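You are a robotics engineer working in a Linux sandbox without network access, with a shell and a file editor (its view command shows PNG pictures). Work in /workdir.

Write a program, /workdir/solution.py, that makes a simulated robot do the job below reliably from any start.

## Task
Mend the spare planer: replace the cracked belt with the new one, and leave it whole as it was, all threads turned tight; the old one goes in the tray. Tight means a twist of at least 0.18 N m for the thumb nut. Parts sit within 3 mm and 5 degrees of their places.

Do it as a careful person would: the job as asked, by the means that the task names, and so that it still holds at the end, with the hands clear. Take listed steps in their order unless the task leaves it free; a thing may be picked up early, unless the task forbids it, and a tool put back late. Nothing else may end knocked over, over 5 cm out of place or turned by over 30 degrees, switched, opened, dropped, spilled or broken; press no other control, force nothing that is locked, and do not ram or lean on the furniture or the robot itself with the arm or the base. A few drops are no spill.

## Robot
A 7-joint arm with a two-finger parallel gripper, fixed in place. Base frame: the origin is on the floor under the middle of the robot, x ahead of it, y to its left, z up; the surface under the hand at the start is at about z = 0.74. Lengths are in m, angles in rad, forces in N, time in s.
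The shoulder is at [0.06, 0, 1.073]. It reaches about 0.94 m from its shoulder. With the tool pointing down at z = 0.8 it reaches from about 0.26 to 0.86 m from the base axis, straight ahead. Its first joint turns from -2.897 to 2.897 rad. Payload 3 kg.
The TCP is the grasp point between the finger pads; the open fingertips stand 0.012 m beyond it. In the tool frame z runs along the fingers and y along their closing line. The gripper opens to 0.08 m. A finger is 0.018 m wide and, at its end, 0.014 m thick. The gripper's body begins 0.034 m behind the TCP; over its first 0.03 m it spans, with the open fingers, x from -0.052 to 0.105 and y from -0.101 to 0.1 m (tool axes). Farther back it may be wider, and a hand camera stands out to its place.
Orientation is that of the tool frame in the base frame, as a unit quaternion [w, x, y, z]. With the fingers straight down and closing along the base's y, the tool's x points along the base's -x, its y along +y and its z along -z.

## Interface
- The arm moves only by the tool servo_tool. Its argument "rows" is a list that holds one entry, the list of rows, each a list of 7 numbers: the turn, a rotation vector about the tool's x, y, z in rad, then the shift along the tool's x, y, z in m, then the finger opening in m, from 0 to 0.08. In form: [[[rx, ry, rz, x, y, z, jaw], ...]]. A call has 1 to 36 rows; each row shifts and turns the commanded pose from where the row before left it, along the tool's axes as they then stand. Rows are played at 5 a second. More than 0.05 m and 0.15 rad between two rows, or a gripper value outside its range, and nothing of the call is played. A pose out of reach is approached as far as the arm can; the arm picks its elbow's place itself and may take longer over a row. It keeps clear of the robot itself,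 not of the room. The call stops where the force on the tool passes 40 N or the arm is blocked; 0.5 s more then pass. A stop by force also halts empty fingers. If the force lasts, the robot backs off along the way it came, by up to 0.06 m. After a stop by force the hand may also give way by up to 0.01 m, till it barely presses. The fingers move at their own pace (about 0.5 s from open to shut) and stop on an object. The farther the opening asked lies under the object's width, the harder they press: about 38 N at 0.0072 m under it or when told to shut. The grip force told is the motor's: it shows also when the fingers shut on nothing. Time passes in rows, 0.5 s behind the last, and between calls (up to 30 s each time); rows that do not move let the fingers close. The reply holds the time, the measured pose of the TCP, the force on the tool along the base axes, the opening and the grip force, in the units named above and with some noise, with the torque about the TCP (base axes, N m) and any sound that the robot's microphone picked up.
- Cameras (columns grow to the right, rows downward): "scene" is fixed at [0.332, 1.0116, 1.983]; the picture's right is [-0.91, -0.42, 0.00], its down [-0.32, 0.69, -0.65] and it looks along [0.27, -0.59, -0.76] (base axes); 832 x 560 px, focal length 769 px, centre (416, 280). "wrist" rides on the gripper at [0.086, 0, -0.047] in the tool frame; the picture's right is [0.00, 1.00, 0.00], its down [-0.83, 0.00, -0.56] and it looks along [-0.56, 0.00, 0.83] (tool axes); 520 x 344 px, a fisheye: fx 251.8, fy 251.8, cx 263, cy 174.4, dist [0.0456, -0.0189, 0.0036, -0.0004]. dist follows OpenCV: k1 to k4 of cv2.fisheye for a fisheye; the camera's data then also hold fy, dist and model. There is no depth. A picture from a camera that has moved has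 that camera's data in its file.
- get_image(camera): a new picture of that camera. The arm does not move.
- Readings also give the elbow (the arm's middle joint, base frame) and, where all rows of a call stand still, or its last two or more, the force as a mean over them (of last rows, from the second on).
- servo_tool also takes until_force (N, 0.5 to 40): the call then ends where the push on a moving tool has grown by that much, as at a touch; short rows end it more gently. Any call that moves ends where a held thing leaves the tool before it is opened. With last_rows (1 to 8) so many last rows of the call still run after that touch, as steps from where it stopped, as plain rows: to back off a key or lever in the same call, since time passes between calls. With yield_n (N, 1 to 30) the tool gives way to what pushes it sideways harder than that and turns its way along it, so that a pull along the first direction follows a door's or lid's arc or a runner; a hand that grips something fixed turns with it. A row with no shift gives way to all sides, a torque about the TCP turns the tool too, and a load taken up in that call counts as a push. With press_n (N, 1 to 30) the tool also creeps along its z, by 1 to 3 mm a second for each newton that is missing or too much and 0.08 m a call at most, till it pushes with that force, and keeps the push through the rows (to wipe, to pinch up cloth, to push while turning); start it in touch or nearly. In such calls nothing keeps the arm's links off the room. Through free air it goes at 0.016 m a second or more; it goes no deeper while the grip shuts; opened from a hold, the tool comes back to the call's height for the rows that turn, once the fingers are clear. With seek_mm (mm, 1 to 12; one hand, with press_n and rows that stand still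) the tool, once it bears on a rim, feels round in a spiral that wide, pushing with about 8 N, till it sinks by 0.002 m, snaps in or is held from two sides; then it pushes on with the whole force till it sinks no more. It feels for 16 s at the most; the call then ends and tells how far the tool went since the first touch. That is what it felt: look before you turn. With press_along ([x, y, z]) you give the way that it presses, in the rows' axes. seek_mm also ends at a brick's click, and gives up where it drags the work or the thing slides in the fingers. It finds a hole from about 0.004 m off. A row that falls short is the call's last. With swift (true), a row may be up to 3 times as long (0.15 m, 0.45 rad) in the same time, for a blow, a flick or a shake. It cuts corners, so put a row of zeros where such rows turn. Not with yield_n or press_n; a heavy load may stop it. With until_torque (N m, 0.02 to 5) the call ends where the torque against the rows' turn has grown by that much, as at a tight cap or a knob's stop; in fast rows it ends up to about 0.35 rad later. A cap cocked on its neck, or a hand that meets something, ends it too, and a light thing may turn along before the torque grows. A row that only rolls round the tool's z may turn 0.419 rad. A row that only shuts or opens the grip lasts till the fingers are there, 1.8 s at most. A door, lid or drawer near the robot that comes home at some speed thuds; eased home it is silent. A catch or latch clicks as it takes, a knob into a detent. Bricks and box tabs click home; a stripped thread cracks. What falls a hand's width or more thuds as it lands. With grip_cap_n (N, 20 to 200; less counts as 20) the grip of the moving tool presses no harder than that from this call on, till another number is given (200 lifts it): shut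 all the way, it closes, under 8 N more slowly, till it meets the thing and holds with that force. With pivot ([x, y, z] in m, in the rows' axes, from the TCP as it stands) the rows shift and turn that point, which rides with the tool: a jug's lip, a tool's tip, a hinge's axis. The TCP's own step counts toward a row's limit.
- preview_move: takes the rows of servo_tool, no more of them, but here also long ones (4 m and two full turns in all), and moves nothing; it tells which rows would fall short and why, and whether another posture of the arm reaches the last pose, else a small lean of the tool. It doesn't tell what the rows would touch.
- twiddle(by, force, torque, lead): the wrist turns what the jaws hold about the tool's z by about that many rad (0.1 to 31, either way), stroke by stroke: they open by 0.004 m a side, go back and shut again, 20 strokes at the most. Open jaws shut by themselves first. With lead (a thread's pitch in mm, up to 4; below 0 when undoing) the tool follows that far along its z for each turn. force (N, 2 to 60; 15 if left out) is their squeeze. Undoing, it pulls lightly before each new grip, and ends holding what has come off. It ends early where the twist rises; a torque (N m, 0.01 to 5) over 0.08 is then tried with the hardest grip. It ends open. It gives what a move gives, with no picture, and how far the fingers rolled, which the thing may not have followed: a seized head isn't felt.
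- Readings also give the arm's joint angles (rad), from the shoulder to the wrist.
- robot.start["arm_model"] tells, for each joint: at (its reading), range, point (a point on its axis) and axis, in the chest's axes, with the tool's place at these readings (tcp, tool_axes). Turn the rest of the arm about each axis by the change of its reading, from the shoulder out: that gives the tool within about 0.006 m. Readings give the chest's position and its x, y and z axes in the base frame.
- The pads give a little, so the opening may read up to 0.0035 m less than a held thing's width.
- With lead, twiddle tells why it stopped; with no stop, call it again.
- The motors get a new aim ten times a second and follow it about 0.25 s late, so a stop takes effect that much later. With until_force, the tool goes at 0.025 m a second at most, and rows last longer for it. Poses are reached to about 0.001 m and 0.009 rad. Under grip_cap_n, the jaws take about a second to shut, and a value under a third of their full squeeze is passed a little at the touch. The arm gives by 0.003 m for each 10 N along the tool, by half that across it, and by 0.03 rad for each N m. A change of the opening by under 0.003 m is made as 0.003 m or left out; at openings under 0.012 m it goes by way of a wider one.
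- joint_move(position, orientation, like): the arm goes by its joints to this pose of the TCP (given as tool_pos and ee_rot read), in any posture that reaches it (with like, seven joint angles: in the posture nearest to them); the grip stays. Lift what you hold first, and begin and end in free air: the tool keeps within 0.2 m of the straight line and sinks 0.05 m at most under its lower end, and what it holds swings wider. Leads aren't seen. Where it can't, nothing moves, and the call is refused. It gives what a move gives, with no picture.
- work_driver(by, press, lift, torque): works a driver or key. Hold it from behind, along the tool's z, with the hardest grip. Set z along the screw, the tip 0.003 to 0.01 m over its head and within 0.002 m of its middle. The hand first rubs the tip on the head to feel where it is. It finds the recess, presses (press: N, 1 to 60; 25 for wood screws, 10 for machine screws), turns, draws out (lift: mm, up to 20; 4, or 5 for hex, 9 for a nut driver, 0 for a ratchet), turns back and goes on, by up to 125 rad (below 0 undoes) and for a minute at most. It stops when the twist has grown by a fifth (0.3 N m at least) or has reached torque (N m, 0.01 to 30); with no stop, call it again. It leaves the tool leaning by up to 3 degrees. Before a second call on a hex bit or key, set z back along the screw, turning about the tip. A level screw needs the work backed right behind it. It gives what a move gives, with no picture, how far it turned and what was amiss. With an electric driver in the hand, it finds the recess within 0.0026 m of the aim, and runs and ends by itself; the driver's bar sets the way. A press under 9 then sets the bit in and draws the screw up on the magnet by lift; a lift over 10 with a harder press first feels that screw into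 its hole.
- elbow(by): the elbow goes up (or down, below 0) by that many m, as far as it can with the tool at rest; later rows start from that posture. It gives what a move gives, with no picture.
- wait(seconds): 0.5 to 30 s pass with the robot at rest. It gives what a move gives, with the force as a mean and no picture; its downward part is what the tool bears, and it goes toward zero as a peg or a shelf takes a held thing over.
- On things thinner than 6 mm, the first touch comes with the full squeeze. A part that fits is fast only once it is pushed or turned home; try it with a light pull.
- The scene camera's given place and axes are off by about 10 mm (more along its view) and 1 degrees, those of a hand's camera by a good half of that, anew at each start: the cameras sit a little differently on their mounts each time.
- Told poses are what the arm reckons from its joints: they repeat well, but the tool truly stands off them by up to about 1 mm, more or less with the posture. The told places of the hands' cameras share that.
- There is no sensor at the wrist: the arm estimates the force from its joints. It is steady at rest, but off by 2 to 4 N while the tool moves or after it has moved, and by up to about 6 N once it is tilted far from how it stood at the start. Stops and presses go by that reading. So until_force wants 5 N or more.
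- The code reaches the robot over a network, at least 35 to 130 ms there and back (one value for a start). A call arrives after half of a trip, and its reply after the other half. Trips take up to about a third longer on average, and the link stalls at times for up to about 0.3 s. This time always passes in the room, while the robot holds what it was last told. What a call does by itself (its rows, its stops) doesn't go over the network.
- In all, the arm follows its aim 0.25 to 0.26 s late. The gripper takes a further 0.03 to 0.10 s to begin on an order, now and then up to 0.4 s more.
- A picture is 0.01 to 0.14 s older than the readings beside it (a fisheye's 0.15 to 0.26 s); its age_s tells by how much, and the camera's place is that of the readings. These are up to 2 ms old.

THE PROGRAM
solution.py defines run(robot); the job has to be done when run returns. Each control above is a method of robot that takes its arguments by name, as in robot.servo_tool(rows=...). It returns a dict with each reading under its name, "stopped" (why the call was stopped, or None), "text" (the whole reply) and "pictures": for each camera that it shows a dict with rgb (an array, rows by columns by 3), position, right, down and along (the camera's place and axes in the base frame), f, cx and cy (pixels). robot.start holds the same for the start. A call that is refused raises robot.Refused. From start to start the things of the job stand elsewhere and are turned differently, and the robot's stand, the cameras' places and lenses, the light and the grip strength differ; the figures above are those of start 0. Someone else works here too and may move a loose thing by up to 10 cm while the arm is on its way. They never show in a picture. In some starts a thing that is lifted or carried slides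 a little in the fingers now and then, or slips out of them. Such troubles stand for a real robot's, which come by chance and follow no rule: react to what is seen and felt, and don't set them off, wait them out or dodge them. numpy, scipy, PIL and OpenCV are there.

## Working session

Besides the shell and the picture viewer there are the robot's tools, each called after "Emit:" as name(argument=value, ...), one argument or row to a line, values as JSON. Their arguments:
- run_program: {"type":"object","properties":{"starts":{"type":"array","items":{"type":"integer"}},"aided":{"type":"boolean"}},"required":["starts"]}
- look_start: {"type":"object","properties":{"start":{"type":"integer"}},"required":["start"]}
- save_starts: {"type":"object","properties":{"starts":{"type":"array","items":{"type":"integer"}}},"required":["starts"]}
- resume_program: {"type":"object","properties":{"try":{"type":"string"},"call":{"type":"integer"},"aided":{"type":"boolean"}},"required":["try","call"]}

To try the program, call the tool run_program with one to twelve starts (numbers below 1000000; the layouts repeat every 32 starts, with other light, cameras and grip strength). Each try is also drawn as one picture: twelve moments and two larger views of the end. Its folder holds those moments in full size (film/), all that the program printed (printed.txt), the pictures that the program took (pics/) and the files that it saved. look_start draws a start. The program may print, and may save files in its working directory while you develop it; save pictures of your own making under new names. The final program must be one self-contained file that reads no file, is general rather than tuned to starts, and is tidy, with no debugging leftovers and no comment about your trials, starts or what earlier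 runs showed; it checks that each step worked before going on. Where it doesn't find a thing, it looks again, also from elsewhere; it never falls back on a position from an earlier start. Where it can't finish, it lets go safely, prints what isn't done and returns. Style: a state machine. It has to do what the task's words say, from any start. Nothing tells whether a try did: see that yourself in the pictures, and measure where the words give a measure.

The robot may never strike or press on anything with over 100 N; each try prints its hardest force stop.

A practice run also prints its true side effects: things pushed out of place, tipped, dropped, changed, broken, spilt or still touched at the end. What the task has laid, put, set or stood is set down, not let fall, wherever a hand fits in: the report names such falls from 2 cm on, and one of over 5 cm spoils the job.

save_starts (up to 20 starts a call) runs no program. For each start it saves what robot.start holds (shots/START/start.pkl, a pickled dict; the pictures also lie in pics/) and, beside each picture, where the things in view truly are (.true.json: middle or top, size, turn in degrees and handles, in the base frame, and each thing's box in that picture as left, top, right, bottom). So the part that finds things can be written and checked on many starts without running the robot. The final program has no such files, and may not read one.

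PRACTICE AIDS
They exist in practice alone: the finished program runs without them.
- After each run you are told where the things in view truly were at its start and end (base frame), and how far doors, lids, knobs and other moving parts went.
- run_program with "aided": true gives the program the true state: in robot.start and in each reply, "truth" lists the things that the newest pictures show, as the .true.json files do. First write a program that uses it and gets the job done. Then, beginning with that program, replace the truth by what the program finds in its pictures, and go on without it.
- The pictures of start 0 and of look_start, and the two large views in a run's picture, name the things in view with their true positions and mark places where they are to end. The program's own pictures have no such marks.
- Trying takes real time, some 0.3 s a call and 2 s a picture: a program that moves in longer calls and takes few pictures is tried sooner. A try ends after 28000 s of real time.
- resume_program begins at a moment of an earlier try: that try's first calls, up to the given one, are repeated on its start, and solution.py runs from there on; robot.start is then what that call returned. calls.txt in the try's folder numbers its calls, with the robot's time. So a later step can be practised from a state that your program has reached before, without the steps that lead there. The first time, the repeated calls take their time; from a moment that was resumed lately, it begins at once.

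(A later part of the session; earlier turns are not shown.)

```bash
cd /workdir && cat src/a_head.py src/b_vision.py
```

```text
"""Replace the drive belt of the spare planer.

A state machine takes off the thumb nut and the belt cover, lays the cracked belt in the
scrap tray, fits the new belt, and puts cover and nut back.  All places come from the
pictures: outlines of the parts are fitted to the edges that the hand camera sees.

Frames are 4x4 matrices.  A part's frame has its origin in its underside, on the axis of
the stud; x runs from the large pulley to the small one and z points up.
"""
from collections import Counter
from enum import Enum
from itertools import product

import cv2
import numpy as np
from scipy.spatial.transform import Rotation

# Heights in the base frame.
TABLE_Z = 0.740
TRAY_FLOOR_Z = 0.744
PLATE_Z = 0.896                 # the plate on which the cover sits

# The belt drive, with heights over the plate.
HALF_SPAN = 0.0406              # from the stud to either pulley
BELT_SEAT = 0.005
PULLEY_TOP = 0.020
NUT_SEAT = 0.025
STUD_TOP = 0.037
BELT_WALL = 0.003
DRIVE_SKEW = np.radians(104)    # of the pulleys' line against the short side of the cradle

TRAY_SIZE = (0.18, 0.13, 0.03)
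CARD_SIZE = (0.42, 0.297)       # the instruction card that stands on the table
CARD_LEAN = np.radians(60)

X, Y, Z = np.eye(3)


# ------------------------------------------------------------------------------ geometry

def frame(at=(0, 0, 0), yaw=0.0, turn=None):
    """A frame at a place, turned about z by yaw or by the given rotation matrix."""
    c, s = np.cos(yaw), np.sin(yaw)
    T = np.eye(4)
    T[:3, :3] = [[c, -s, 0], [s, c, 0], [0, 0, 1]] if turn is None else turn
    T[:3, 3] = at
    return T


def twist(step):
    """The frame of a shift (step[:3]) and a rotation vector (step[3:])."""
    return frame(step[:3], turn=Rotation.from_rotvec(step[3:6]).as_matrix())


def untwist(T):
    return np.r_[T[:3, 3], Rotation.from_matrix(T[:3, :3]).as_rotvec()]


def inverse(T):
    return frame(-T[:3, :3].T @ T[:3, 3], turn=T[:3, :3].T)


def place(T, points):
    return np.asarray(points, float) @ T[:3, :3].T + T[:3, 3]


def shifted(T, by):
    return frame(by) @ T


def lifted(T, z):
    """The frame T brought to the height z."""
    return shifted(T, (z - T[2, 3]) * Z)


def yaw_of(T):
    return np.arctan2(T[1, 0], T[0, 0])


def tilt_of(T):
    return np.arccos(np.clip(T[2, 2], -1, 1))


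def wrap(angle):
    return (angle + np.pi) % (2 * np.pi) - np.pi


def unit(v):
    return v / (np.linalg.norm(v, axis=-1, keepdims=True) + 1e-12)


def heading(yaw):
    return np.array([np.cos(yaw), np.sin(yaw), 0.0])


def loop(large, small, half_span, spacing):
    """Points and outward normals of the outline round two circles, anticlockwise."""
    knee = np.arccos((large - small) / (2 * half_span)) if half_span else np.pi / 2
    points, normals = [], []
    for centre, radius, first, last, onward in ((half_span, small, -knee, knee, large),
                                                (-half_span, large, knee, 2 * np.pi - knee, small)):
        count = max(3, round(radius * (last - first) / spacing))
        for angle in first + (last - first) * (np.arange(count) + 0.5) / count:
            points.append(centre * X + radius * heading(angle))
            normals.append(heading(angle))
        a, b = centre * X + radius * heading(last), -centre * X + onward * heading(last)
        count = round(np.linalg.norm(b - a) / spacing) if half_span else 0
        for k in range(count):
            points.append(a + (b - a) * (k + 0.5) / count)
            normals.append(heading(last))
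    return np.array(points), np.array(normals)


def circle(radius, spacing=0.002, at=0.0):
    points, normals = loop(radius, radius, 0, spacing)
    return points + at * X, normals


def oval(large, spacing=0.003):
    """An outline that follows both pulleys, with this radius round the large one."""
    return loop(large, large - 0.006, HALF_SPAN, spacing)


def oblong(length, width, spacing):
    """Points and outward normals along the sides of a rectangle."""
    points, normals = [], []
    for normal, depth, side in ((X, length, width), (Y, width, length), (-X, length, width), (-Y, width, length)):
        for along in np.linspace(-0.45, 0.45, round(side / spacing)):
            points.append(normal * depth / 2 + np.cross(Z, normal) * along * side)
            normals.append(normal)
    return np.array(points), np.array(normals)


# ------------------------------------------------------------------------------ pictures

def ramp(value, low, high):
    return np.clip((value - low) / (high - low), 0, 1)


class View:
    """A picture with its camera.  `mount` corrects the camera's told place."""

    def __init__(self, picture, mount=None, tool=None, opening=0.0):
        axes = np.array([picture['right'], picture['down'], picture['along']], float).T
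        left, _, right = np.linalg.svd(axes)
        self.told = frame(picture['position'], turn=left @ right)
        self.mount = np.eye(4) if mount is None else mount
        self.tool, self.opening = tool, opening
        self.focal = np.array([picture['f'], picture.get('fy', picture['f'])])
        self.centre = np.array([picture['cx'], picture['cy']]) - 0.5
        self.dist = picture.get('dist')
        self.rgb = cv2.GaussianBlur(np.asarray(picture['rgb'], np.float32), (0, 0), 0.6)
        self.maps = {}

    @property
    def camera(self):
        return self.told @ self.mount

    @property
    def eye(self):
        return self.camera[:3, 3]

    def pixels(self, seen):
        """Pixels of points that are given in the camera's frame."""
        if self.dist is None:
            return seen[..., :2] / np.maximum(seen[..., 2:], 1e-6) * self.focal + self.centre
        radius = np.hypot(seen[..., 0], seen[..., 1]) + 1e-12
        angle = np.minimum(np.arctan2(radius, seen[..., 2]), 1.8)
        bent = angle * np.polyval([*self.dist[::-1], 1.0], angle ** 2)
        return seen[..., :2] * (bent / radius)[..., None] * self.focal + self.centre

    def project(self, points):
        return self.pixels(place(inverse(self.camera), points))

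    def read(self, image, pixels):
        """Values of an image at a two-dimensional array of pixels; 0 outside."""
        pixels = pixels.astype(np.float32)
        return cv2.remap(image, pixels[..., 0], pixels[..., 1], cv2.INTER_LINEAR)

    def map(self, name):
        """How much each pixel looks like a material, from 0 to 1."""
        if name not in self.maps:
            self.maps[name] = getattr(self, '_' + name)().astype(np.float32)
        return self.maps[name]

    def _balanced(self):
        """The picture with colour cast and exposure judged by the brown of the table."""
        r, g, b = self.rgb[::4, ::4].reshape(-1, 3).T + 1.0
        brown = (r > 1.03 * g) & (r < 1.35 * g) & (b > 0.86 * g) & (b < 1.15 * g) & (g > 45)
        if brown.mean() < 0.03:
            return self.rgb
        seen = np.median(np.c_[r, g, b][brown], axis=0)
        return self.rgb * np.clip(np.array([108.0, 94.0, 92.0]) / seen, 0.6, 1.6)

    def _tints(self):
        """Per pixel: red over green, green over blue, and brightness."""
        r, g, b = np.moveaxis(self.map('balanced'), 2, 0)
        return np.dstack([(r - g) / (r + g + 16), (g - b) / (g + b + 16), np.maximum(np.maximum(r, g), b)])

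    def _yellow(self):
        red, yellow, _ = np.moveaxis(self.map('tints'), 2, 0)
        return ramp(yellow - 0.8 * np.abs(red - 0.04), 0.04, 0.22)

    def _brass(self):
        red, yellow, bright = np.moveaxis(self.map('tints'), 2, 0)
        glare = 0.1 * ramp(bright, 150, 240)
        return ramp(yellow + glare - 0.9 * np.maximum(np.abs(red - 0.04) - 0.04, 0), 0.09, 0.22)

    def _teal(self):
        red, yellow, _ = np.moveaxis(self.map('tints'), 2, 0)
        return ramp(-red - np.abs(yellow + 0.06), 0.03, 0.25)

    def _black(self):
        red, yellow, bright = np.moveaxis(self.map('tints'), 2, 0)
        neutral = ramp(np.hypot(red + 0.005, 0.5 * (yellow + 0.025)), 0.075, 0.025)
        return neutral * ramp(bright, 170, 70)

    def _dark(self):
        return ramp(np.log(self.map('tints')[..., 2] + 10), np.log(170), np.log(30))

    def _grey(self):
        red, yellow, _ = np.moveaxis(self.map('tints'), 2, 0)
        return ramp(np.abs(red + 0.005), 0.06, 0.025) * ramp(yellow, 0.16, 0.1)

    def _white(self):
        return self.map('grey') * ramp(self.map('tints')[..., 2], 60, 105)

    def _table(self):
        red, yellow, bright = np.moveaxis(self.map('tints'), 2, 0)
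        return ramp(np.abs(red - 0.06), 0.055, 0.04) * ramp(np.abs(yellow - 0.01), 0.08, 0.06) * (bright > 30)

    def _housing(self):
        red, yellow, _ = np.moveaxis(self.map('tints'), 2, 0)
        return ramp(-red - np.abs(yellow + 0.06), 0.12, 0.3)

    def _clear(self):
        """1 where the lens shows the room, 0 outside its circle and on the robot's hand."""
        rows, columns = self.rgb.shape[:2]
        clear = self.map('lens').copy()
        if self.tool is not None:
            for side in (-1, 1):
                for outline in FINGER:
                    corners = [[x, side * (self.opening / 2 + y), z] for x, y, z in outline]
                    hull = cv2.convexHull(self.project(place(self.tool, corners)).round().astype(np.int32))
                    cv2.fillConvexPoly(clear, hull, 0.0)
            clear[rows - 24:] = 0
        return cv2.erode(clear, np.ones((5, 5), np.uint8))

    def _lens(self):
        rows, columns = self.rgb.shape[:2]
        lens = np.zeros((rows, columns))
        lens[3:-3, 3:-3] = 1
        if self.dist is not None:
            v, u = np.mgrid[:rows, :columns]
            lens *= np.hypot(u - self.centre[0], v - self.centre[1]) < 1.02 * self.focal[0]
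        return lens


# Pad and shank of a finger as convex bodies; y counts outward from the pad's face.
FINGER = [[(x, y, z) for x in (-0.011, 0.011) for y in (-0.001, 0.017) for z in (0.013, -0.012)],
          [(x, y, z) for x in (-0.012, 0.012) for y, z in ((0, -0.008), (0.02, -0.002), (0.045, -0.034), (0.01, -0.034))]]


# ------------------------------------------------------------------------------ outlines

class Rim:
    """The wall of a prism, or a flat outline; a material with a minus lies outside it."""

    def __init__(self, outline, low, high, material=None, inner=False):
        self.points, self.normals = outline[0], -outline[1] if inner else outline[1]
        self.outline = self.points[:, :2].astype(np.float32)
        self.low, self.high, self.material, self.inner = low, high, material, inner

    def edges(self, eye):
        """Points, tangents and outward directions of the edges that show from the eye."""
        facing = ((eye - self.points) * self.normals).sum(1) > 0
        found = []
        for z, up, other in ((self.high, 1, self.low), (self.low, -1, self.high)):
            cap = up * (eye[2] - z) > 0
            shows = np.full(len(facing), cap) if self.low == self.high else facing != cap
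            points = self.points + z * Z
            if self.inner and not cap and up * (eye[2] - other) < 0:
                mouth = points + (eye - points) * (other - z) / (eye[2] - z)
                shows &= [cv2.pointPolygonTest(self.outline, tuple(p[:2]), True) > 0.001 for p in mouth]
            outward = self.normals + up * Z * (self.low != self.high)
            found.append(np.c_[points, np.cross(Z, self.normals), outward][shows])
        return np.vstack(found)


class Sheet:
    """The four edges of a rectangle that leans back from its foot."""

    def __init__(self, width, height, lean, material):
        points, normals = oblong(height, width, 0.01)
        slope = twist([0, 0, 0, 0, -lean, 0])
        self.lines = np.c_[place(slope, points + height / 2 * X), place(slope, np.cross(Z, normals)),
                           place(slope, normals)]
        self.material = material

    def edges(self, eye):
        return self.lines


class Shape:
    """A rigid thing as a set of rims; `hiders` are upright cylinders (x, radius, low, high) on it."""

    def __init__(self, *rims, hiders=()):
        self.rims, self.hiders = rims, hiders

    def edges(self, eye):
        for rim in self.rims:
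            edges = rim.edges(eye)
            for at, radius, low, high in self.hiders:
                for z in np.linspace(low, high, 4):
                    share = (z - edges[:, 2]) / (eye[2] - edges[:, 2])
                    passing = edges[:, :3] + (eye - edges[:, :3]) * share[:, None]
                    hidden = np.hypot(passing[:, 0] - at, passing[:, 1]) < radius
                    edges = edges[~(hidden & (edges[:, 2] < low) & (share < 1))]
            if len(edges):
                yield rim, edges


def belt_shape(material):
    return Shape(Rim(oval(0.0206), 0, 0.012, material), Rim(oval(0.0176), 0, 0.012, material, inner=True))


COVER_RIM = Rim(oval(0.02635), 0, 0.0244, 'black')
COVER = Shape(COVER_RIM)
NUT = Shape(Rim(circle(0.0128), 0, 0.015, 'brass'))
NEW_BELT = belt_shape('yellow')
OLD_BELT = belt_shape('dark')
CLOSED_DRIVE = Shape(COVER_RIM, Rim(circle(0.0128), 0.04, 0.04), hiders=[(0, 0.0145, 0.026, 0.04)])
OPEN_DRIVE = Shape(Rim(oval(0.0263), -0.0005, -0.0005, '-teal'),
                   Rim(circle(0.0145, at=-HALF_SPAN), 0.0202, 0.0202),
                   Rim(circle(0.0085, at=HALF_SPAN), 0.0202, 0.0202),
                   Rim(circle(0.0048, at=-HALF_SPAN), 0.0207, 0.0207),
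                   Rim(circle(0.0048, at=HALF_SPAN), 0.0207, 0.0207),
                   hiders=[(-HALF_SPAN, 0.018, 0.002, 0.018), (HALF_SPAN, 0.012, 0.002, 0.018),
                           (0, 0.004, 0.021, STUD_TOP)])
TRAY = Shape(Rim(oblong(*TRAY_SIZE[:2], 0.008), 0, TRAY_SIZE[2], 'grey'))
CARD = Shape(Sheet(*CARD_SIZE, CARD_LEAN, 'white'))


# ------------------------------------------------------------------------------ fitting

def match_edges(view, shape, pose, reach, mask='clear'):
    """Look for the shape's edges within `reach` pixels of where the pose puts them.

    Gives rows of: point on the shape (3), normal in the picture (2), pixel found (2), weight.
    """
    seen = inverse(view.camera) @ pose
    steps = np.arange(-reach - 3, reach + 3.01, 0.5)
    rows = [np.zeros((0, 8))]
    for rim, edges in shape.edges(inverse(seen)[:3, 3]):
        points = edges[:, :3]
        pixel = view.pixels(place(seen, points))
        along = unit(view.pixels(place(seen, points + 1e-4 * edges[:, 3:6])) - pixel)
        outward = view.pixels(place(seen, points + 1e-4 * edges[:, 6:9])) - pixel
        normal = np.c_[along[:, 1], -along[:, 0]]
        normal *= np.sign((normal * outward).sum(1))[:, None]
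        line = pixel[:, None] + steps[None, :, None] * normal[:, None]
        colour = sum(view.read(view.rgb, line + k * along[:, None]) for k in (-1.2, 0, 1.2)) / 3
        slope = np.linalg.norm(colour[:, 7:-5] - colour[:, 5:-7], axis=2)
        level = np.linalg.norm(colour[:, 6:-6], axis=2) + 40
        contrast = slope / level
        merit = np.sqrt(contrast)
        if rim.material:
            like = view.read(view.map(rim.material.lstrip('-')), line)
            drop = (like[:, 2:-10] - like[:, 10:-2]) * (-1 if rim.material[0] == '-' else 1)
            merit = merit * (0.05 + ramp(drop, 0, 0.4))
        offsets = steps[6:-6]
        best = np.argmax(merit * np.exp(-0.5 * (offsets / (reach + 0.5)) ** 2), axis=1)
        index = np.arange(len(best))
        for _ in range(2):
            best = np.clip(best, 1, len(offsets) - 2)
            best = best - 1 + np.argmax([slope[index, best + k] for k in (-1, 0, 1)], axis=0)
        inside = (best > 0) & (best < len(offsets) - 1)
        best = np.clip(best, 1, len(offsets) - 2)
        before, peak, after = (slope[index, best + k] for k in (-1, 0, 1))
        offset = offsets[best] + 0.25 * np.clip((before - after) / (before - 2 * peak + after - 1e-9), -1, 1)
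        weight = ramp(merit[index, best], 0.04, 0.2) * inside
        usable = view.read(view.map(mask), pixel[:, None])[:, 0] > 0.99
        rows.append(np.c_[points, normal, pixel + offset[:, None] * normal, weight][usable])
    return np.vstack(rows)


def misfit(view, camera, pose, matches):
    """Distances in pixels between the matched edges and the shape at the pose."""
    pixel = view.pixels(place(inverse(camera) @ pose, matches[:, :3]))
    return ((pixel - matches[:, 5:7]) * matches[:, 3:5]).sum(1)


def solve(residuals, weights, spread, tolerance):
    """Robust Gauss-Newton from zero; `spread` is how far each unknown is expected to go."""
    free = np.flatnonzero(spread)
    x = np.zeros(len(spread))
    base = residuals(x)
    slopes = np.array([(residuals(np.eye(len(x))[k] * 1e-5) - base) / 1e-5 for k in free]).T
    scale = np.asarray(spread, float)[free]
    for _ in range(6):
        w = weights / (1 + ((base + slopes @ x[free]) / tolerance) ** 2) ** 2
        normal = slopes.T @ (slopes * w[:, None]) + np.diag(1 / scale ** 2)
        x[free] = -np.linalg.solve(normal, slopes.T @ (w * base))
    return x


FLAT = (0.01, 0.01, 0, 0, 0, 0.1)       # a thing that lies on a known level
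LEVEL = (0.01, 0.01, 0.005, 0, 0, 0.1)
LOOSE = (0.01, 0.01, 0.01, 0.1, 0.1, 0.1)


def support(views, shape, pose, mask='clear'):
    """The share of the shape's visible edges that the pictures bear out."""
    hits, count = 0.0, 0
    for view in views:
        matches = match_edges(view, shape, pose, 2.5, mask)
        hits += (matches[:, 7] * (np.abs(misfit(view, view.camera, pose, matches)) < 1.2)).sum()
        count += len(matches)
    return hits / max(count, 20 * len(views))


def fit(views, shape, pose, spread=FLAT, reaches=(8, 5, 3, 2, 2), mask='clear', about=None):
    """Move the shape onto the edges in the pictures; gives its pose and the support.

    The spread counts along the shape's own axes, or along those of the frame `about`.
    """
    def moved(step):
        return pose @ twist(step) if about is None else about @ twist(step) @ inverse(about) @ pose

    for reach in reaches:
        matches = [match_edges(view, shape, pose, reach, mask) for view in views]
        if sum(map(len, matches)) < 8:
            return pose, 0.0
        step = solve(lambda x: np.concatenate([misfit(view, view.camera, moved(x), m)
                                               for view, m in zip(views, matches)]),
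                     np.concatenate([m[:, 7] for m in matches]), spread, 0.5 * reach)
        pose = moved(step)
    return pose, support(views, shape, pose, mask)


def fit_around(views, shape, pose, nudges, spread=FLAT, reaches=(8, 5, 3, 2, 2), mask='clear'):
    """The best of several fits that begin at the pose changed by each nudge."""
    fits = [fit(views, shape, pose @ twist(np.array(nudge, float)), spread, reaches, mask) for nudge in nudges]
    return max(fits, key=lambda found: found[1])


def calibrate(views, shape, pose, mount, reaches):
    """Fit the camera's mount and the pose of a level shape to views from several sides."""
    for reach in reaches:
        matches = [match_edges(view, shape, pose, reach) for view in views]
        step = solve(lambda x: np.concatenate([misfit(view, view.camera @ twist(x[6:]), pose @ twist(x[:6]), m)
                                               for view, m in zip(views, matches)]),
                     np.concatenate([m[:, 7] for m in matches]),
                     FLAT + (0.004,) * 3 + (0.012,) * 3, max(0.5 * reach, 1.2))
        pose, mount = pose @ twist(step[:6]), mount @ twist(step[6:])
        for view in views:
            view.mount = mount
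    return pose, mount
```

```bash
cd /workdir && cat src/c_find.py src/d_arm.py
```

```text
# ------------------------------------------------------------------------------ searching

def plan_view(view, name, centre, z, half, cell):
    """A material's map on a square of the level z, seen from above, and the cells' places."""
    steps = np.arange(-half, half + cell / 2, cell)
    x, y = np.meshgrid(centre[0] + steps, centre[1] + steps)
    points = np.dstack([x, y, np.full_like(x, z)])
    return view.read(view.map(name) * view.map('clear'), view.project(points)), points


def peaks(score, count, apart):
    """Rows and columns of the highest few places of a score."""
    score = score.copy()
    for _ in range(count):
        row, column = np.unravel_index(score.argmax(), score.shape)
        yield row, column
        cv2.circle(score, (int(column), int(row)), apart, -9.0, -1)


def rectangle(x0, x1, y0, y1):
    return np.array([[x0, y0, 0], [x1, y0, 0], [x1, y1, 0], [x0, y1, 0]], float)


class Pattern:
    """How a thing looks from above: a figure of its material on a ground of something else.

    Figure and ground are lists of (outline, 1 to add it or 0 to cut it out), at the height `level`.
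    """

    def __init__(self, shape, material, level, figure, ground, cell, yaws, least, flips=(0,)):
        self.shape, self.material, self.level, self.cell = shape, material, level, cell
        self.figure, self.ground, self.least = figure, ground, least
        self.yaws, self.flips = np.radians(yaws), np.radians(flips)
        self.size = max(np.linalg.norm(outline, axis=1).max() for outline, _ in figure + ground)

    def kernel(self, yaw):
        half = int(self.size / self.cell) + 2
        layers = []
        for outlines in (self.figure, self.ground):
            layer = np.zeros((2 * half + 1,) * 2, np.uint8)
            for outline, value in outlines:
                corners = place(frame(yaw=yaw), outline)[:, :2] / self.cell + half
                cv2.fillPoly(layer, [(corners * 16).round().astype(np.int32)], 255 * value, cv2.LINE_8, 4)
            layers.append(layer.astype(np.float32) / layer.sum())
        return layers[0] - layers[1]

    def search(self, view, centre, z, radius, yaw=0.0, count=3, spread=FLAT):
        """Sightings (merit, pose, support) of the thing standing on the level z, best first."""
        image, points = plan_view(view, self.material, centre, z + self.level, radius + self.size, self.cell)
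        scores = np.array([cv2.filter2D(image, -1, self.kernel(yaw + turn), borderType=cv2.BORDER_CONSTANT)
                           for turn in self.yaws])
        best = scores.max(0) * (np.linalg.norm(points[..., :2] - centre[:2], axis=2) < radius)
        sightings = []
        for row, column in peaks(best, count, round(0.02 / self.cell)):
            if best[row, column] < self.least:
                break
            guess = frame([*points[row, column, :2], z], yaw + self.yaws[scores[:, row, column].argmax()])
            pose, backed = fit_around([view], self.shape, guess, [(0, 0, 0, 0, 0, flip) for flip in self.flips],
                                      spread, (7, 5, 3, 3, 2, 2))
            sightings.append((backed * np.sqrt(best[row, column]), pose, backed))
        return sorted(sightings, key=lambda sighting: -sighting[0])


def belt_pattern(shape, material, least):
    return Pattern(shape, material, 0.007, [(oval(0.0215)[0], 1), (oval(0.0165)[0], 0)],
                   [(oval(0.031)[0], 1), (oval(0.025)[0], 0), (oval(0.013)[0], 1)],
                   0.002, range(0, 360, 6), least, flips=(0, 180))


def cover_pattern(shape):
    return Pattern(shape, 'black', 0.016, [(oval(0.024)[0], 1)], [(oval(0.045)[0], 1), (oval(0.031)[0], 0)],
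                   0.003, range(0, 360, 8), 0.2, flips=(0, 180))


NEW_BELT_PATTERN = belt_pattern(NEW_BELT, 'yellow', 0.2)
OLD_BELT_PATTERN = belt_pattern(OLD_BELT, 'dark', 0.08)
COVER_PATTERN = cover_pattern(COVER)
NUT_PATTERN = Pattern(NUT, 'brass', 0.010, [(circle(0.012)[0], 1)], [(circle(0.028)[0], 1), (circle(0.019)[0], 0)],
                      0.0015, [0], 0.4)
TRAY_PATTERN = Pattern(TRAY, 'grey', 0.015, [(rectangle(-0.085, 0.085, -0.06, 0.06), 1)],
                       [(rectangle(-0.12, 0.12, -0.095, 0.095), 1), (rectangle(-0.097, 0.097, -0.072, 0.072), 0)],
                       0.004, range(-90, 90, 5), 0.4)
CARD_PATTERN = Pattern(CARD, 'white', 0.0, [(rectangle(0.002, 0.025, -0.2, 0.2), 1)],
                       [(rectangle(-0.03, 0.012, -0.26, 0.26), 1), (rectangle(-0.004, 0.02, -0.22, 0.22), 0)],
                       0.005, range(-45, 46, 3), 0.25)


def housing_places(view, count=2):
    """Where a picture shows large patches of the planer's colour within the arm's reach."""
    cell = 0.01
    image, points = plan_view(view, 'housing', (0, 0), PLATE_Z - 0.02, 1.05, cell)
    score = cv2.GaussianBlur(image, (0, 0), 0.05 / cell)
    score *= np.abs(np.hypot(points[..., 0], points[..., 1]) - 0.68) < 0.35
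    return [(score[at], points[at]) for at in peaks(score, count, round(0.25 / cell)) if score[at] > 0.04]


def find_drive(view, centre):
    """The pose of the belt cover with the nut on it, and the support for it."""
    best = None, 0.0
    for _, nut, _ in NUT_PATTERN.search(view, centre, PLATE_Z + NUT_SEAT, 0.2, count=4):
        turns = [(0, 0, 0, 0, 0, yaw) for yaw in np.radians(np.arange(0, 360, 10))]
        found = fit_around([view], CLOSED_DRIVE, lifted(nut, PLATE_Z), turns, FLAT, (7, 5, 3))
        found = fit([view], CLOSED_DRIVE, found[0], LEVEL, (5, 3, 3, 2))
        best = max(best, found, key=lambda pair: pair[1])
    return best


# ------------------------------------------------------------------------------ the arm

SHOULDER = np.array([0.06, 0.0, 1.073])
FULL_STRETCH = 0.708                        # from the shoulder to the wrist
MIDDLE_ROLL = np.radians(45)                # of the tool's yaw against the arm's azimuth
ROLL_PLAY = np.radians(150)
DOWN = frame(turn=np.diag([-1.0, 1.0, -1.0]))


class Trouble(Exception):
    """A step did not work out."""


class Slipped(Trouble):
    """The held part has left the fingers."""


def azimuth(point):
    return np.arctan2(point[1] - SHOULDER[1], point[0] - SHOULDER[0])


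def pointing(at, yaw, lean=(0, 0)):
    """The tool with its fingers down, its camera behind the heading `yaw`, then leant about x and y."""
    return twist(np.r_[at, lean, 0]) @ frame(yaw=yaw) @ DOWN


def posture(tool):
    """The arguments of `pointing` in one row, with the yaw counted as the wrist has to roll."""
    lean = unit(np.cross(-Z, tool[:3, 2])) * tilt_of(tool @ DOWN)
    yaw = yaw_of(twist(np.r_[0, 0, 0, -lean]) @ tool @ DOWN)
    middle = azimuth(tool[:3, 3]) + MIDDLE_ROLL
    return np.r_[tool[:3, 3], middle + wrap(yaw - middle), lean[:2]]


def between(start, goal, pace, turn):
    """Tool frames after the start up to the goal, at most `pace` and `turn` apart."""
    a, b = posture(start), posture(goal)
    count = int(max(np.linalg.norm(b[:3] - a[:3]) / pace, np.linalg.norm(b[3:] - a[3:]) / turn)) + 1
    return [pointing(p[:3], p[3], p[4:]) for p in np.linspace(a, b, count + 1)[1:]]


def wrist_of(tool):
    along = tool[:3, 2]
    flange = tool[:3, 3] - 0.207 * along
    out = flange - SHOULDER
    return flange - 0.088 * unit(out - along * (out @ along))


def stretch(tool):
    return np.linalg.norm(wrist_of(tool) - SHOULDER)


def reachable(tool):
    roll = posture(tool)[3] - azimuth(tool[:3, 3])
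    return stretch(tool) < FULL_STRETCH and abs(roll - MIDDLE_ROLL) < ROLL_PLAY


def drawn_in(tool):
    """The tool frame, drawn toward the robot as far as the arm's length asks."""
    while stretch(tool) > FULL_STRETCH + 0.003:
        tool = shifted(tool, -0.003 * heading(azimuth(tool[:3, 3])))
    return tool


def grid(x0, x1, y0, y1, z):
    return [(x, y, z) for x in np.linspace(x0, x1, int((x1 - x0) / 0.02) + 2)
            for y in np.linspace(y0, y1, int((y1 - y0) / 0.02) + 2)]


# The gripper's body, the stalk with the camera across it, and the flange over both.
PALM = np.vstack([grid(-0.036, 0.036, -0.101, 0.101, z) + grid(-0.052, 0.105, -0.03, 0.03, z) for z in (-0.034, -0.07)]
                 + [circle(0.085, 0.03)[0] - 0.11 * Z])


def body_points(tool):
    """Points on the underside of the gripper's body and of the wrist."""
    return np.vstack([place(tool, PALM), wrist_of(tool) - 0.06 * Z + circle(0.06, 0.04)[0]])


def finger_points(tool, opening):
    return place(tool, [(x, side * (opening / 2 + y), z) for x in (-0.009, 0.009) for side in (-1, 1)
                        for y, z in ((0, 0.012), (0.014, 0.012), (0.018, -0.005), (0.032, -0.022))])


class Arm:
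    """Moves the tool and keeps the latest readings; `aim` is the pose that the motors are told."""

    def __init__(self, robot):
        self.robot = robot
        self.read(robot.start)
        self.aim = self.pose
        self.jaw = min(self.opening, 0.08)
        self.mount = np.eye(4)
        self.least_opening = None       # under this, what was held is gone

    def read(self, reply):
        """Take in a reply; gives the reason for which the call was stopped, if any."""
        w, x, y, z = reply['ee_rot']
        self.pose = frame(reply['tool_pos'], turn=Rotation.from_quat([x, y, z, w]).as_matrix())
        self.opening = reply['opening']
        return reply['stopped'] or ''

    def settle(self, reply):
        """Take in the reply to a move and bring the aim in line with it."""
        stop = self.read(reply)
        gap = untwist(inverse(self.aim) @ self.pose)
        for part, jitter in ((gap[:3], 0.0008), (gap[3:], 0.009)):
            part *= 1.0 if stop else 0.3 + 0.7 * ramp(np.linalg.norm(part), jitter, 2.5 * jitter)
        self.aim = self.aim @ twist(gap)
        if self.least_opening is not None and self.opening < self.least_opening:
            self.least_opening = None
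            raise Slipped('the part has slipped out of the fingers')
        return stop

    def rows(self, way):
        steps = [untwist(inverse(a) @ b) for a, b in zip([self.aim] + way, way)]
        return [[*map(float, step[3:]), *map(float, step[:3]), self.jaw] for step in steps]

    def follow(self, way, **options):
        """Go through closely spaced tool frames; gives the reason for a stop on the way."""
        for first in range(0, len(way), 36):
            part = way[first:first + 36]
            reply = self.robot.servo_tool(rows=[self.rows(part)], **options)
            self.aim = part[-1]
            stop = self.settle(reply)
            if stop:
                return stop
        return ''

    def move(self, goal, pace=0.02, **options):
        return self.follow(between(self.aim, goal, pace, 0.12), **options)

    def rise(self, by, pace=0.01):
        if self.move(drawn_in(shifted(self.aim, by * Z)), pace):
            raise Trouble('the hand was held back as it rose')

    def feel_down(self, goal, force, pace=0.004):
        """Go to the goal or to a touch before it; gives the height that is left."""
        self.move(goal, pace, until_force=force)
        return self.pose[2, 3] - goal[2, 3]

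    def feel_round(self, radius_mm):
        """Bear on what lies under the hand and feel in a spiral for the place where it sinks."""
        self.follow([self.aim] * 5, press_n=6, seek_mm=radius_mm)
        self.aim = self.pose

    def grip(self, opening):
        self.jaw, self.least_opening = opening, None
        self.follow([self.aim])

    def twiddle(self, **options):
        reply = self.robot.twiddle(**options)
        stop = self.read(reply)
        self.aim, self.jaw = self.pose, self.opening
        return stop, reply['fingers rolled']

    def can_reach(self, goal):
        rows = self.rows(between(self.aim, goal, 0.2, 0.8))
        return 'would fall short' not in self.robot.preview_move(rows=[rows])['text']

    def look(self):
        """A picture of the hand camera, taken at rest."""
        self.settle(self.robot.wait(seconds=0.5))
        picture = self.robot.get_image(camera='wrist')['pictures']['wrist']
        return View(picture, self.mount, self.pose, self.opening)


# ------------------------------------------------------------------------------ the room

class Block:
    """An obstacle on the table: a rectangle in a frame, its top, and how steeply its front rises."""

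    def __init__(self, pose, x0, x1, y0, y1, top, slope=1e3):
        self.seen_from, self.top, self.slope = inverse(pose), top, slope
        self.low, self.high = np.array([x0, y0]), np.array([x1, y1])

    def height(self, points, margin):
        flat = place(self.seen_from, points)[:, :2]
        inside = ((flat > self.low - margin) & (flat < self.high + margin)).all(1)
        front = TABLE_Z + self.slope * (flat[:, 0] - self.low[0] + margin)
        return np.where(inside, np.minimum(self.top, front), TABLE_Z)


def ground(blocks, points, margin=0.0):
    """The height of whatever stands within the margin of each point."""
    return np.max([np.full(len(points), TABLE_Z)] + [block.height(points, margin) for block in blocks], axis=0)


def headroom(blocks, points, margin):
    return (points[:, 2] - ground(blocks, points, margin)).min()


def crowding(blocks, beside, tool, opening):
    """A cost for how near the hand comes to the blocks, and its fingers to those beside them."""
    for margin, cost in ((0.025, 0.0), (0.015, 0.3), (0.007, 1.3)):
        if (headroom(blocks, body_points(tool), margin) > 0.006
                and headroom(beside, finger_points(tool, opening), margin / 2) > -0.001):
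            return cost
    return np.inf


def way_over(blocks, start, goal, opening, load):
    """Tool frames that lead from start to goal well over the blocks, with the load's points in the hand."""
    way = [start] + between(start, goal, 0.02, 0.1)
    heights = np.array([tool[2, 3] for tool in way])
    room = [headroom(blocks, np.vstack([body_points(tool), finger_points(tool, opening), place(tool, load)]), 0.03)
            for tool in way]
    heights = np.maximum(heights, heights - room + 0.02)
    apart = np.abs(np.subtract.outer(np.arange(len(way)), np.arange(len(way))))
    heights = (heights - 0.025 * np.maximum(apart - 1, 0)).max(1)
    heights = np.minimum(np.maximum.accumulate(heights), np.maximum.accumulate(heights[::-1])[::-1])
    corners = [start] + [drawn_in(lifted(tool, z)) for tool, z in zip(way, heights)] + [goal]
    return [tool for a, b in zip(corners, corners[1:]) if not np.allclose(a, b, atol=1e-5)
            for tool in between(a, b, 0.035, 0.13)]
```

```bash
cd /workdir && cat src/e_parts.py && sed -n 1,330p src/f_job.py
```

```text
# ------------------------------------------------------------------------------ the parts

def resting(tool, points, level):
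    """The tool frame, raised or lowered until the lowest of the points lies at the level."""
    return shifted(tool, (level - points[:, 2].min()) * Z)


class Hold:
    """A way to come at a part: the tool's frame on the part, with the fingertips `tips` over its underside.

    A hook does not shut on the part: one finger stands in it, to slide it along the table.
    """

    def __init__(self, cost, tool, tips, opening, hook=False):
        self.cost, self.opening, self.hook = cost, opening, hook
        self.tool = resting(tool, finger_points(tool, opening), tips)


def pitched(at, yaw, pitch):
    return pointing(at, yaw) @ twist([0, 0, 0, 0, pitch, 0])


PITCHES = np.radians([0, -9, 9, -17, 17, -25, 25, -32, 32])
PINCH_AT = 0.018        # along the belt: the inner finger fits between the stud's boss and the small pulley


def holds_at(cost, at, yaw, tips, opening):
    """Holds at one spot of a part, upright or leaning along the pads."""
    return [Hold(cost + 1.5 * (pitch != 0) + 3 * abs(pitch), pitched(at, yaw, pitch), tips, opening)
            for pitch in PITCHES]


def belt_pinches():
    """Holds on the belt's wall, which leave the belt round."""
    taper = np.arcsin(0.003 / HALF_SPAN)
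    return [hold for side in (-1, 1) for flip in (0, np.pi) for x in (PINCH_AT, 0.03, 0.0, -0.018, -0.034)
            for hold in holds_at(1.5 * (x != PINCH_AT) + 0.05 * flip, [x, side * (0.0161 - x * np.tan(taper)), 0],
                                 flip - side * taper, 0.0025, 0.014)]


def belt_hooks():
    """One finger of the wide open hand inside the belt, and the other outside."""
    def inside(points):
        along = np.clip(points[:, 0], -HALF_SPAN, HALF_SPAN)
        return 0.0146 - 0.003 * along / HALF_SPAN - np.hypot(points[:, 0] - along, points[:, 1])

    finger = np.array([(x, y, z) for x in (-0.009, 0.009) for y in (0.04, 0.054) for z in (0.004, 0.012)])
    hooks = []
    for x, yaw, side, pitch in product((-0.038, -0.02, 0.0, 0.02), np.radians(range(0, 360, 15)), (-1, 1), PITCHES):
        near, far = finger * [1, side, 1], finger * [1, -side, 1]
        tool = pitched(x * X, yaw, pitch) @ frame(-near.mean(0))
        play = inside(place(tool, near)).min()
        if play > 0.002 and inside(place(tool, far)).max() < -0.008:
            hooks.append(Hold(0.6 + 2 * abs(pitch) + 0.001 / play, tool, 0.004, 0.08, hook=True))
    return hooks


class Part:
    """A loose part: how it looks, how it is held, and where it is known to be.

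    `seat` is its height over the plate when fitted, `opening` that of the hand that lets go
    of it, `width` the range of the opening that holds it, and `credible` the least support
    for a sighting.
    """

    def __init__(self, name, pattern, outline, height, seat, opening, width, holds, credible):
        self.name, self.pattern, self.shape = name, pattern, pattern.shape
        self.points = np.vstack([outline, outline + height * Z])
        self.seat, self.opening, self.width, self.holds, self.credible = seat, opening, width, holds, credible
        self.pose = None        # where it was last seen to lie
        self.lost = False       # it may have left that place
        self.fitted = False     # it sits on the drive
        self.grip = None        # its frame in the tool's, while it is held

    def block(self):
        low, high = self.points.min(0), self.points.max(0)
        return Block(self.pose, low[0], high[0], low[1], high[1], self.pose[2, 3] + high[2])


def belt(name, pattern, credible):
    return Part(name, pattern, oval(0.0206, 0.008)[0], 0.012, BELT_SEAT, 0.014, (0.0007, 0.009),
                belt_pinches() + belt_hooks(), credible)


def cover():
    holds = [hold for flip in (0, np.pi) for cost, x in ((0, -0.003), (0.6, 0.025), (0.6, -0.03))
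             for hold in holds_at(cost, x * X, flip, 0.0045, 0.07)]
    return Part('belt cover', COVER_PATTERN, oval(0.0265, 0.01)[0], 0.025, 0.0, 0.07, (0.04, 0.055), holds, 0.45)


def nut():
    holds = [hold for yaw in np.radians(range(0, 360, 30)) for hold in holds_at(0, 0 * X, yaw, 0.003, 0.045)]
    return Part('thumb nut', NUT_PATTERN, circle(0.0128, 0.008)[0], 0.015, NUT_SEAT, 0.045, (0.02, 0.028), holds, 0.35)


def apart(a, b):
    """How far two frames lie from each other: distance and angle."""
    step = untwist(inverse(a) @ b)
    return np.linalg.norm(step[:3]), np.linalg.norm(step[3:])


# ------------------------------------------------------------------------------ the work at the bench

HOVER = 0.06            # the hand looks from this far over a hold

# Views of the drive: the tool's yaw against the pulleys' line, and its place over the cover's top.
CALIBRATION_VIEWS = [(-90, 0, 0.03, 0.17), (-180, -0.01, 0, 0.13), (-180, -0.02, 0, 0.05), (-90, 0.06, 0, 0.07),
                     (-90, -0.06, -0.02, 0.07), (0, 0.02, 0, 0.05), (0, 0, 0.02, 0.14), (75, 0, 0.02, 0.07)]
CHECK_VIEWS = [(-180, -0.02, 0, 0.06), (-90, 0, 0, 0.06), (0, 0.02, 0, 0.06)]

# Places in the cradle's frame (x away from the robot, y to its left) that the camera searches from.
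LOOKOUTS = [(-0.03, 0.3), (-0.17, 0.0), (0.0, -0.3), (0.04, 0.0), (-0.2, 0.3), (-0.2, -0.3), (0.1, 0.22), (0.0, 0.5)]


class Bench:
    """What the robot knows of the work place, and its skills there."""

    def __init__(self, robot):
        self.robot, self.arm = robot, Arm(robot)
        self.nut, self.cover = nut(), cover()
        self.old_belt = belt('cracked belt', OLD_BELT_PATTERN, 0.25)
        self.new_belt = belt('new belt', NEW_BELT_PATTERN, 0.4)
        self.parts = (self.nut, self.cover, self.old_belt, self.new_belt)
        self.nut.fitted = self.cover.fitted = self.old_belt.fitted = True
        self.held = None
        self.drive = self.tray = self.card = self.table_view = None

    # -- the room

    @property
    def cradle(self):
        return lifted(self.drive, TABLE_Z) @ frame(yaw=-DRIVE_SKEW)

    def seat(self, part):
        return shifted(self.drive, part.seat * Z)

    def fixtures(self):
        if self.drive is None:
            return []
        blocks = [Block(self.cradle, -0.057, 0.155, -0.184, 0.151, 0.755),      # board
                  Block(self.cradle, -0.055, 0.015, -0.18, 0.145, 0.825),       # walls
                  Block(self.cradle, 0.1, 0.15, -0.075, -0.025, 0.86),          # rest of the handle
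                  Block(self.cradle, -0.04, 0.138, -0.165, 0.129, PLATE_Z),     # planer
                  Block(self.drive, -0.068, 0.062, -0.027, 0.027, PLATE_Z + NUT_SEAT),
                  Block(self.drive, -0.013, 0.013, -0.013, 0.013, PLATE_Z + 0.04)]
        if self.tray is not None:
            length, width, height = TRAY_SIZE
            blocks.append(Block(self.tray, -length / 2, length / 2, -width / 2, width / 2, TABLE_Z + height))
        if self.card is not None:
            width, height = CARD_SIZE
            blocks.append(Block(self.card, 0, height, -width / 2, width / 2,
                                TABLE_Z + height * np.sin(CARD_LEAN), np.tan(CARD_LEAN)))
        return blocks

    def blocks(self):
        return self.fixtures() + [part.block() for part in self.parts
                                  if part.pose is not None and not (part.fitted or part.lost or part is self.held)]

    # -- moving

    def travel(self, goal):
        """Bring the hand to the goal over everything that stands in the way."""
        load = np.zeros((1, 3)) if self.held is None else place(self.held.grip, self.held.points)
        distance, angle = apart(self.arm.aim, goal)
        if distance < 0.015 and angle < 0.1:
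            stop = self.arm.move(goal, 0.005)
        else:
            stop = self.arm.follow(way_over(self.blocks(), self.arm.aim, goal, self.arm.jaw, load))
        if stop:
            raise Trouble('the arm was stopped on its way: ' + stop)

    def choose(self, options, centre):
        """The best of the options (cost, tool frame, opening, anything) that the arm reaches with the hand clear.

        The fingers may go down into whatever lies under the centre.
        """
        blocks = self.blocks()
        beside = [block for block in blocks if block.height(centre[None], 0.0)[0] == TABLE_Z]
        rated = []
        for cost, tool, opening, detail in sorted(options, key=lambda option: option[0]):
            if len(rated) > 3 and cost > min(rated)[0]:
                break
            if reachable(tool):
                cost += (crowding(blocks, beside, tool, opening) + 0.03 * apart(self.arm.aim, tool)[1]
                         + 0.5 * ramp(stretch(tool), FULL_STRETCH - 0.015, FULL_STRETCH))
                if np.isfinite(cost):
                    rated.append((cost, len(rated), tool, detail))
        for _, _, tool, detail in sorted(rated)[:6]:
            if self.arm.can_reach(tool):
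                return tool, detail
        raise Trouble('there is no way for the hand to get there')

    # -- looking

    def look_at(self, point, height, turn=0.0):
        """A view of a point from about this height over it."""
        yaw = azimuth(point) + turn
        tool = drawn_in(pointing(point + height * Z - 0.2 * height * heading(yaw), yaw))
        room = headroom(self.blocks(), np.vstack([body_points(tool), finger_points(tool, self.arm.jaw)]), 0.03)
        self.travel(drawn_in(shifted(tool, max(0.0, 0.02 - room) * Z)))
        return self.arm.look()

    def views_of_drive(self, stations):
        views = []
        for yaw, x, y, z in stations:
            self.travel(drawn_in(self.drive @ pointing([x, y, NUT_SEAT + z], np.radians(yaw))))
            views.append(self.arm.look())
        return views

    def find_planer(self):
        """Find the closed drive, beginning where the scene camera shows the planer's colour."""
        places = [point for _, point in housing_places(View(self.robot.start['pictures']['scene']))]
        places += [SHOULDER + 0.7 * heading(angle) for angle in np.radians([0, 30, -30, 60, -60, 90, -90])]
        for point in places:
            point = np.r_[point[:2], PLATE_Z]
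            for _ in range(2):
                pose, backed = find_drive(self.look_at(point, 0.23), point)
                if backed < 0.45:
                    break
                if np.linalg.norm(pose[:2, 3] - point[:2]) < 0.04 and backed > 0.55:
                    self.drive = lifted(pose, PLATE_Z)
                    return
                point = np.r_[pose[:2, 3], PLATE_Z]
        raise Trouble('the planer is not to be seen')

    def calibrate_camera(self):
        """Learn how the hand camera sits on its mount from views round the closed drive."""
        views = self.views_of_drive(CALIBRATION_VIEWS)
        drive, mount = calibrate(views, CLOSED_DRIVE, self.drive, self.arm.mount, (24, 20, 16, 12, 8, 5, 3, 2, 2))
        if np.median([support([view], CLOSED_DRIVE, drive) for view in views]) < 0.5:
            raise Trouble('the views of the drive do not agree')
        self.drive, self.arm.mount = drive, mount

    def find_card(self, view):
        sightings = CARD_PATTERN.search(view, place(self.cradle, [0.19, 0.34, 0]), TABLE_Z, 0.2,
                                        yaw_of(self.cradle), count=6)
        if sightings and sightings[0][2] > 0.5:
            self.card = sightings[0][1]

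    def find_tray(self):
        spots = [(0.0, -0.3), (-0.12, -0.35), (0.1, -0.4), (-0.03, 0.3)]
        points = [place(self.cradle, [*spot, 0]) for spot in spots]
        for point in points if self.tray is None else [self.tray[:3, 3]] + points:
            view = self.look_at(point, 0.25)
            sightings = TRAY_PATTERN.search(view, point, TABLE_Z, 0.2, yaw_of(self.cradle))
            if sightings and sightings[0][2] > 0.35:
                self.tray = sightings[0][1]
                return
        raise Trouble('the tray is not to be seen')

    def review_drive(self, views):
        """Bring the drive's pose up to date."""
        shape = OPEN_DRIVE if not self.cover.fitted else CLOSED_DRIVE if self.nut.fitted else COVER
        pose, backed = fit(views, shape, self.drive)
        if backed < 0.35:
            raise Trouble('the drive is not where it was')
        self.drive = pose

    def sight(self, view, part, centre, radius):
        """The pose in which the view shows a loose part, or None."""
        fixtures, sightings = self.fixtures(), []
        for level in (TABLE_Z, PLATE_Z + 0.01):
            for merit, pose, backed in part.pattern.search(view, centre, level, radius):
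                under = ground(fixtures, pose[None, :3, 3])[0]
                if backed > part.credible and abs(under - level) < 0.035:
                    sightings.append((merit, len(sightings), pose))
        return max(sightings)[2] if sightings else None

    def locate(self, part):
        """Search for a loose part: where it was last, then from all round the cradle."""
        points = [place(self.cradle, [*spot, 0]) for spot in LOOKOUTS]
        if part.pose is not None:
            last = lifted(part.pose, TABLE_Z)[:3, 3]
            points = [last] + sorted(points, key=lambda point: np.linalg.norm(point - last))
        part.lost, part.fitted = True, False
        for point in points:
            pose = self.sight(self.look_at(point, 0.22), part, point, 0.25)
            if pose is not None:
                part.pose, part.lost = pose, False
                return
        raise Trouble(f'the {part.name} is not to be seen')

    def review(self, part):
        """Look at a part from where the hand is; search for it if it is gone."""
        view = self.arm.look()
        if part.fitted:
            self.review_drive([view])
            part.pose = self.seat(part)
            return
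        pose, backed = fit([view], part.shape, part.pose, FLAT, (12, 8, 5, 3, 2, 2))
        if backed > part.credible:
            part.pose = pose
        else:
            self.locate(part)

    def inspect(self, part):
        """See how the held part lies in the fingers, where it can slide and swivel."""
        view = self.arm.look()
        mask = 'lens' if part is self.nut else 'clear'
        spread = (0.01, 0, 0.01, 0, 0, 0) if part is self.nut else (0.01, 0, 0.01, 0, 0.15, 0.05)
        fits = [fit([view], part.shape, view.tool @ twist(nudge) @ part.grip, spread, (14, 10, 6, 4, 3, 2, 2),
                    mask, view.tool)
                for nudge in [np.zeros(6)] + [sign * step for sign in (-1, 1) for step in
                                              (np.r_[0.008, 0, 0, 0, 0, 0], np.r_[0, 0, 0, 0, 0.2, 0])]]
        pose, backed = max(fits, key=lambda found: found[1])
        pose, backed = fits[0] if fits[0][1] > backed - 0.1 else (pose, backed)
        if backed > part.credible:
            part.grip = inverse(view.tool) @ pose
        return view

    def is_seated(self, part):
        """Whether views from three sides show the part in its place on the drive."""
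        views = self.views_of_drive(CHECK_VIEWS)
        part.pose, backed = fit(views, part.shape, self.seat(part), LEVEL if part is self.nut else LOOSE,
                                (12, 8, 5, 3, 2, 2))
        step = untwist(inverse(self.seat(part)) @ part.pose)
        part.lost = backed < part.credible
        part.fitted = (not part.lost and np.hypot(*step[:2]) < 0.003 and abs(step[2]) < 0.002
                       and (part is self.nut or np.linalg.norm(step[3:]) < 0.05))
        if part.fitted:
            self.review_drive(views)
        return part.fitted

    # -- handling

    def come_over(self, part):
        """Hover over the best hold of the part until it lies as expected; gives the hold."""
        if part.fitted:
            part.pose = self.seat(part)
        elif part.pose is None or part.lost:
            self.locate(part)
        for _ in range(5):
            holds = [hold for hold in part.holds if (hold.cost < 0.5 or not part.fitted)
                     and (not hold.hook or part.pose[2, 3] < TABLE_Z + 0.002)]
            tool, hold = self.choose([(hold.cost, part.pose @ hold.tool, hold.opening, hold) for hold in holds],
                                     part.pose[:3, 3])
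            hover = drawn_in(shifted(tool, HOVER * Z))
            self.arm.jaw = hold.opening
            self.travel(hover)
            self.review(part)
            distance, angle = apart(tool, part.pose @ hold.tool)
            if distance < 0.006 and angle < 0.06 and apart(hover, self.arm.aim)[0] < 0.005:
                return hold
        raise Trouble(f'the {part.name} does not stay where it is seen')

    def go_round(self, part, hold):
        """Lower the open fingers round the part."""
        tool = part.pose @ hold.tool
        self.arm.move(shifted(tool, 0.028 * Z), 0.01)
        if self.arm.feel_down(tool, 8) > 0.003:
            raise Trouble(f'the fingers came down on something at the {part.name}')

    def shut_on(self, part, hold):
        self.arm.grip(0.0)
        if not part.width[0] < self.arm.opening < part.width[1]:
            self.arm.grip(hold.opening)
            raise Trouble(f'the fingers have not got the {part.name}')
        self.held, part.grip, part.fitted = part, inverse(hold.tool), False
        self.arm.least_opening = part.width[0]

    def slide(self, part, hold):
        """Draw a hooked belt along the table into the open, toward the robot."""
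        part.lost = True
        blocks, start = self.blocks(), self.arm.aim
        x, y, _ = place(inverse(self.cradle), part.pose[:3, 3])
        ways = []
        for aside in np.arange(-0.12, 0.13, 0.03):
            shift = self.cradle[:3, :3] @ [min(-0.17 - x, -0.03), aside, 0]
            way = between(start, shifted(start, shift), 0.01, 0.1)
            cramped = np.mean([min(crowding(blocks, blocks, tool, hold.opening), 99) for tool in way])
            ways.append((cramped + 3 * abs(abs(y + aside) - 0.29) + abs(aside), len(ways), way, shift))
        _, _, way, shift = min(ways)
        self.arm.follow(way, until_force=12)
        part.pose = shifted(part.pose, self.arm.pose[:3, 3] - start[:3, 3])
        self.arm.move(shifted(self.arm.aim, -0.006 * unit(shift)))
        self.arm.rise(HOVER)

    def take(self, part):
        for _ in range(4):
            hold = self.come_over(part)
            self.go_round(part, hold)
            if hold.hook:
                self.slide(part, hold)
                continue
            self.shut_on(part, hold)
            self.arm.rise(0.02, 0.004)
            self.arm.rise(0.025)
            return
        raise Trouble(f'the {part.name} does not come into the open')

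    def let_go(self):
        part, self.held = self.held, None
        part.pose = self.arm.pose @ part.grip
        self.arm.grip(part.opening)
        self.arm.rise(HOVER)

    def lay_options(self, part, targets, leans):
        """Tool frames that lay the held part at the targets (cost, pose), level or leaning outward."""
        options = []
        for cost, target in targets:
            level = target @ inverse(part.grip)
            axis = np.cross(heading(azimuth(level[:3, 3])), Z)
            for lean in np.radians(leans):
                tool = frame(level[:3, 3], turn=Rotation.from_rotvec(lean * axis).as_matrix() @ level[:3, :3])
                points = np.vstack([place(tool @ part.grip, part.points), finger_points(tool, part.opening)])
                options.append((cost + 8 * abs(lean), resting(tool, points, target[2, 3]), part.opening, target))
        return options

    def lay_down(self, part, targets, leans):
        """Set the held part down at the best of the targets and let go of it."""
        centre = np.mean([target[:3, 3] for _, target in targets], axis=0)
        tool, target = self.choose(self.lay_options(part, targets, leans), centre)
        self.travel(drawn_in(shifted(tool, 0.05 * Z)))
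        self.inspect(part)
        targets = [(cost + 5 * apart(target, other)[0] + apart(target, other)[1], other) for cost, other in targets]
        tool, target = self.choose(self.lay_options(part, targets, leans), centre)
        self.travel(drawn_in(shifted(tool, 0.05 * Z)))
        self.arm.move(shifted(tool, 0.03 * Z), 0.01)
        if self.arm.feel_down(shifted(tool, -0.001 * Z), 6) > 0.012:
            raise Trouble(f'something is in the way of the {part.name}')
        self.let_go()
        part.pose = frame([*part.pose[:2, 3], target[2, 3]], yaw_of(part.pose))
        self.review(part)

    def park(self, part):
        """Lay the held part on bare table in front of the cradle."""
        wish = np.array([-0.165, -0.13 if part is self.cover else 0.0 if part is self.nut else 0.1])
        blocks, targets = self.blocks(), []
        for x in (-0.145, -0.165, -0.19):
```

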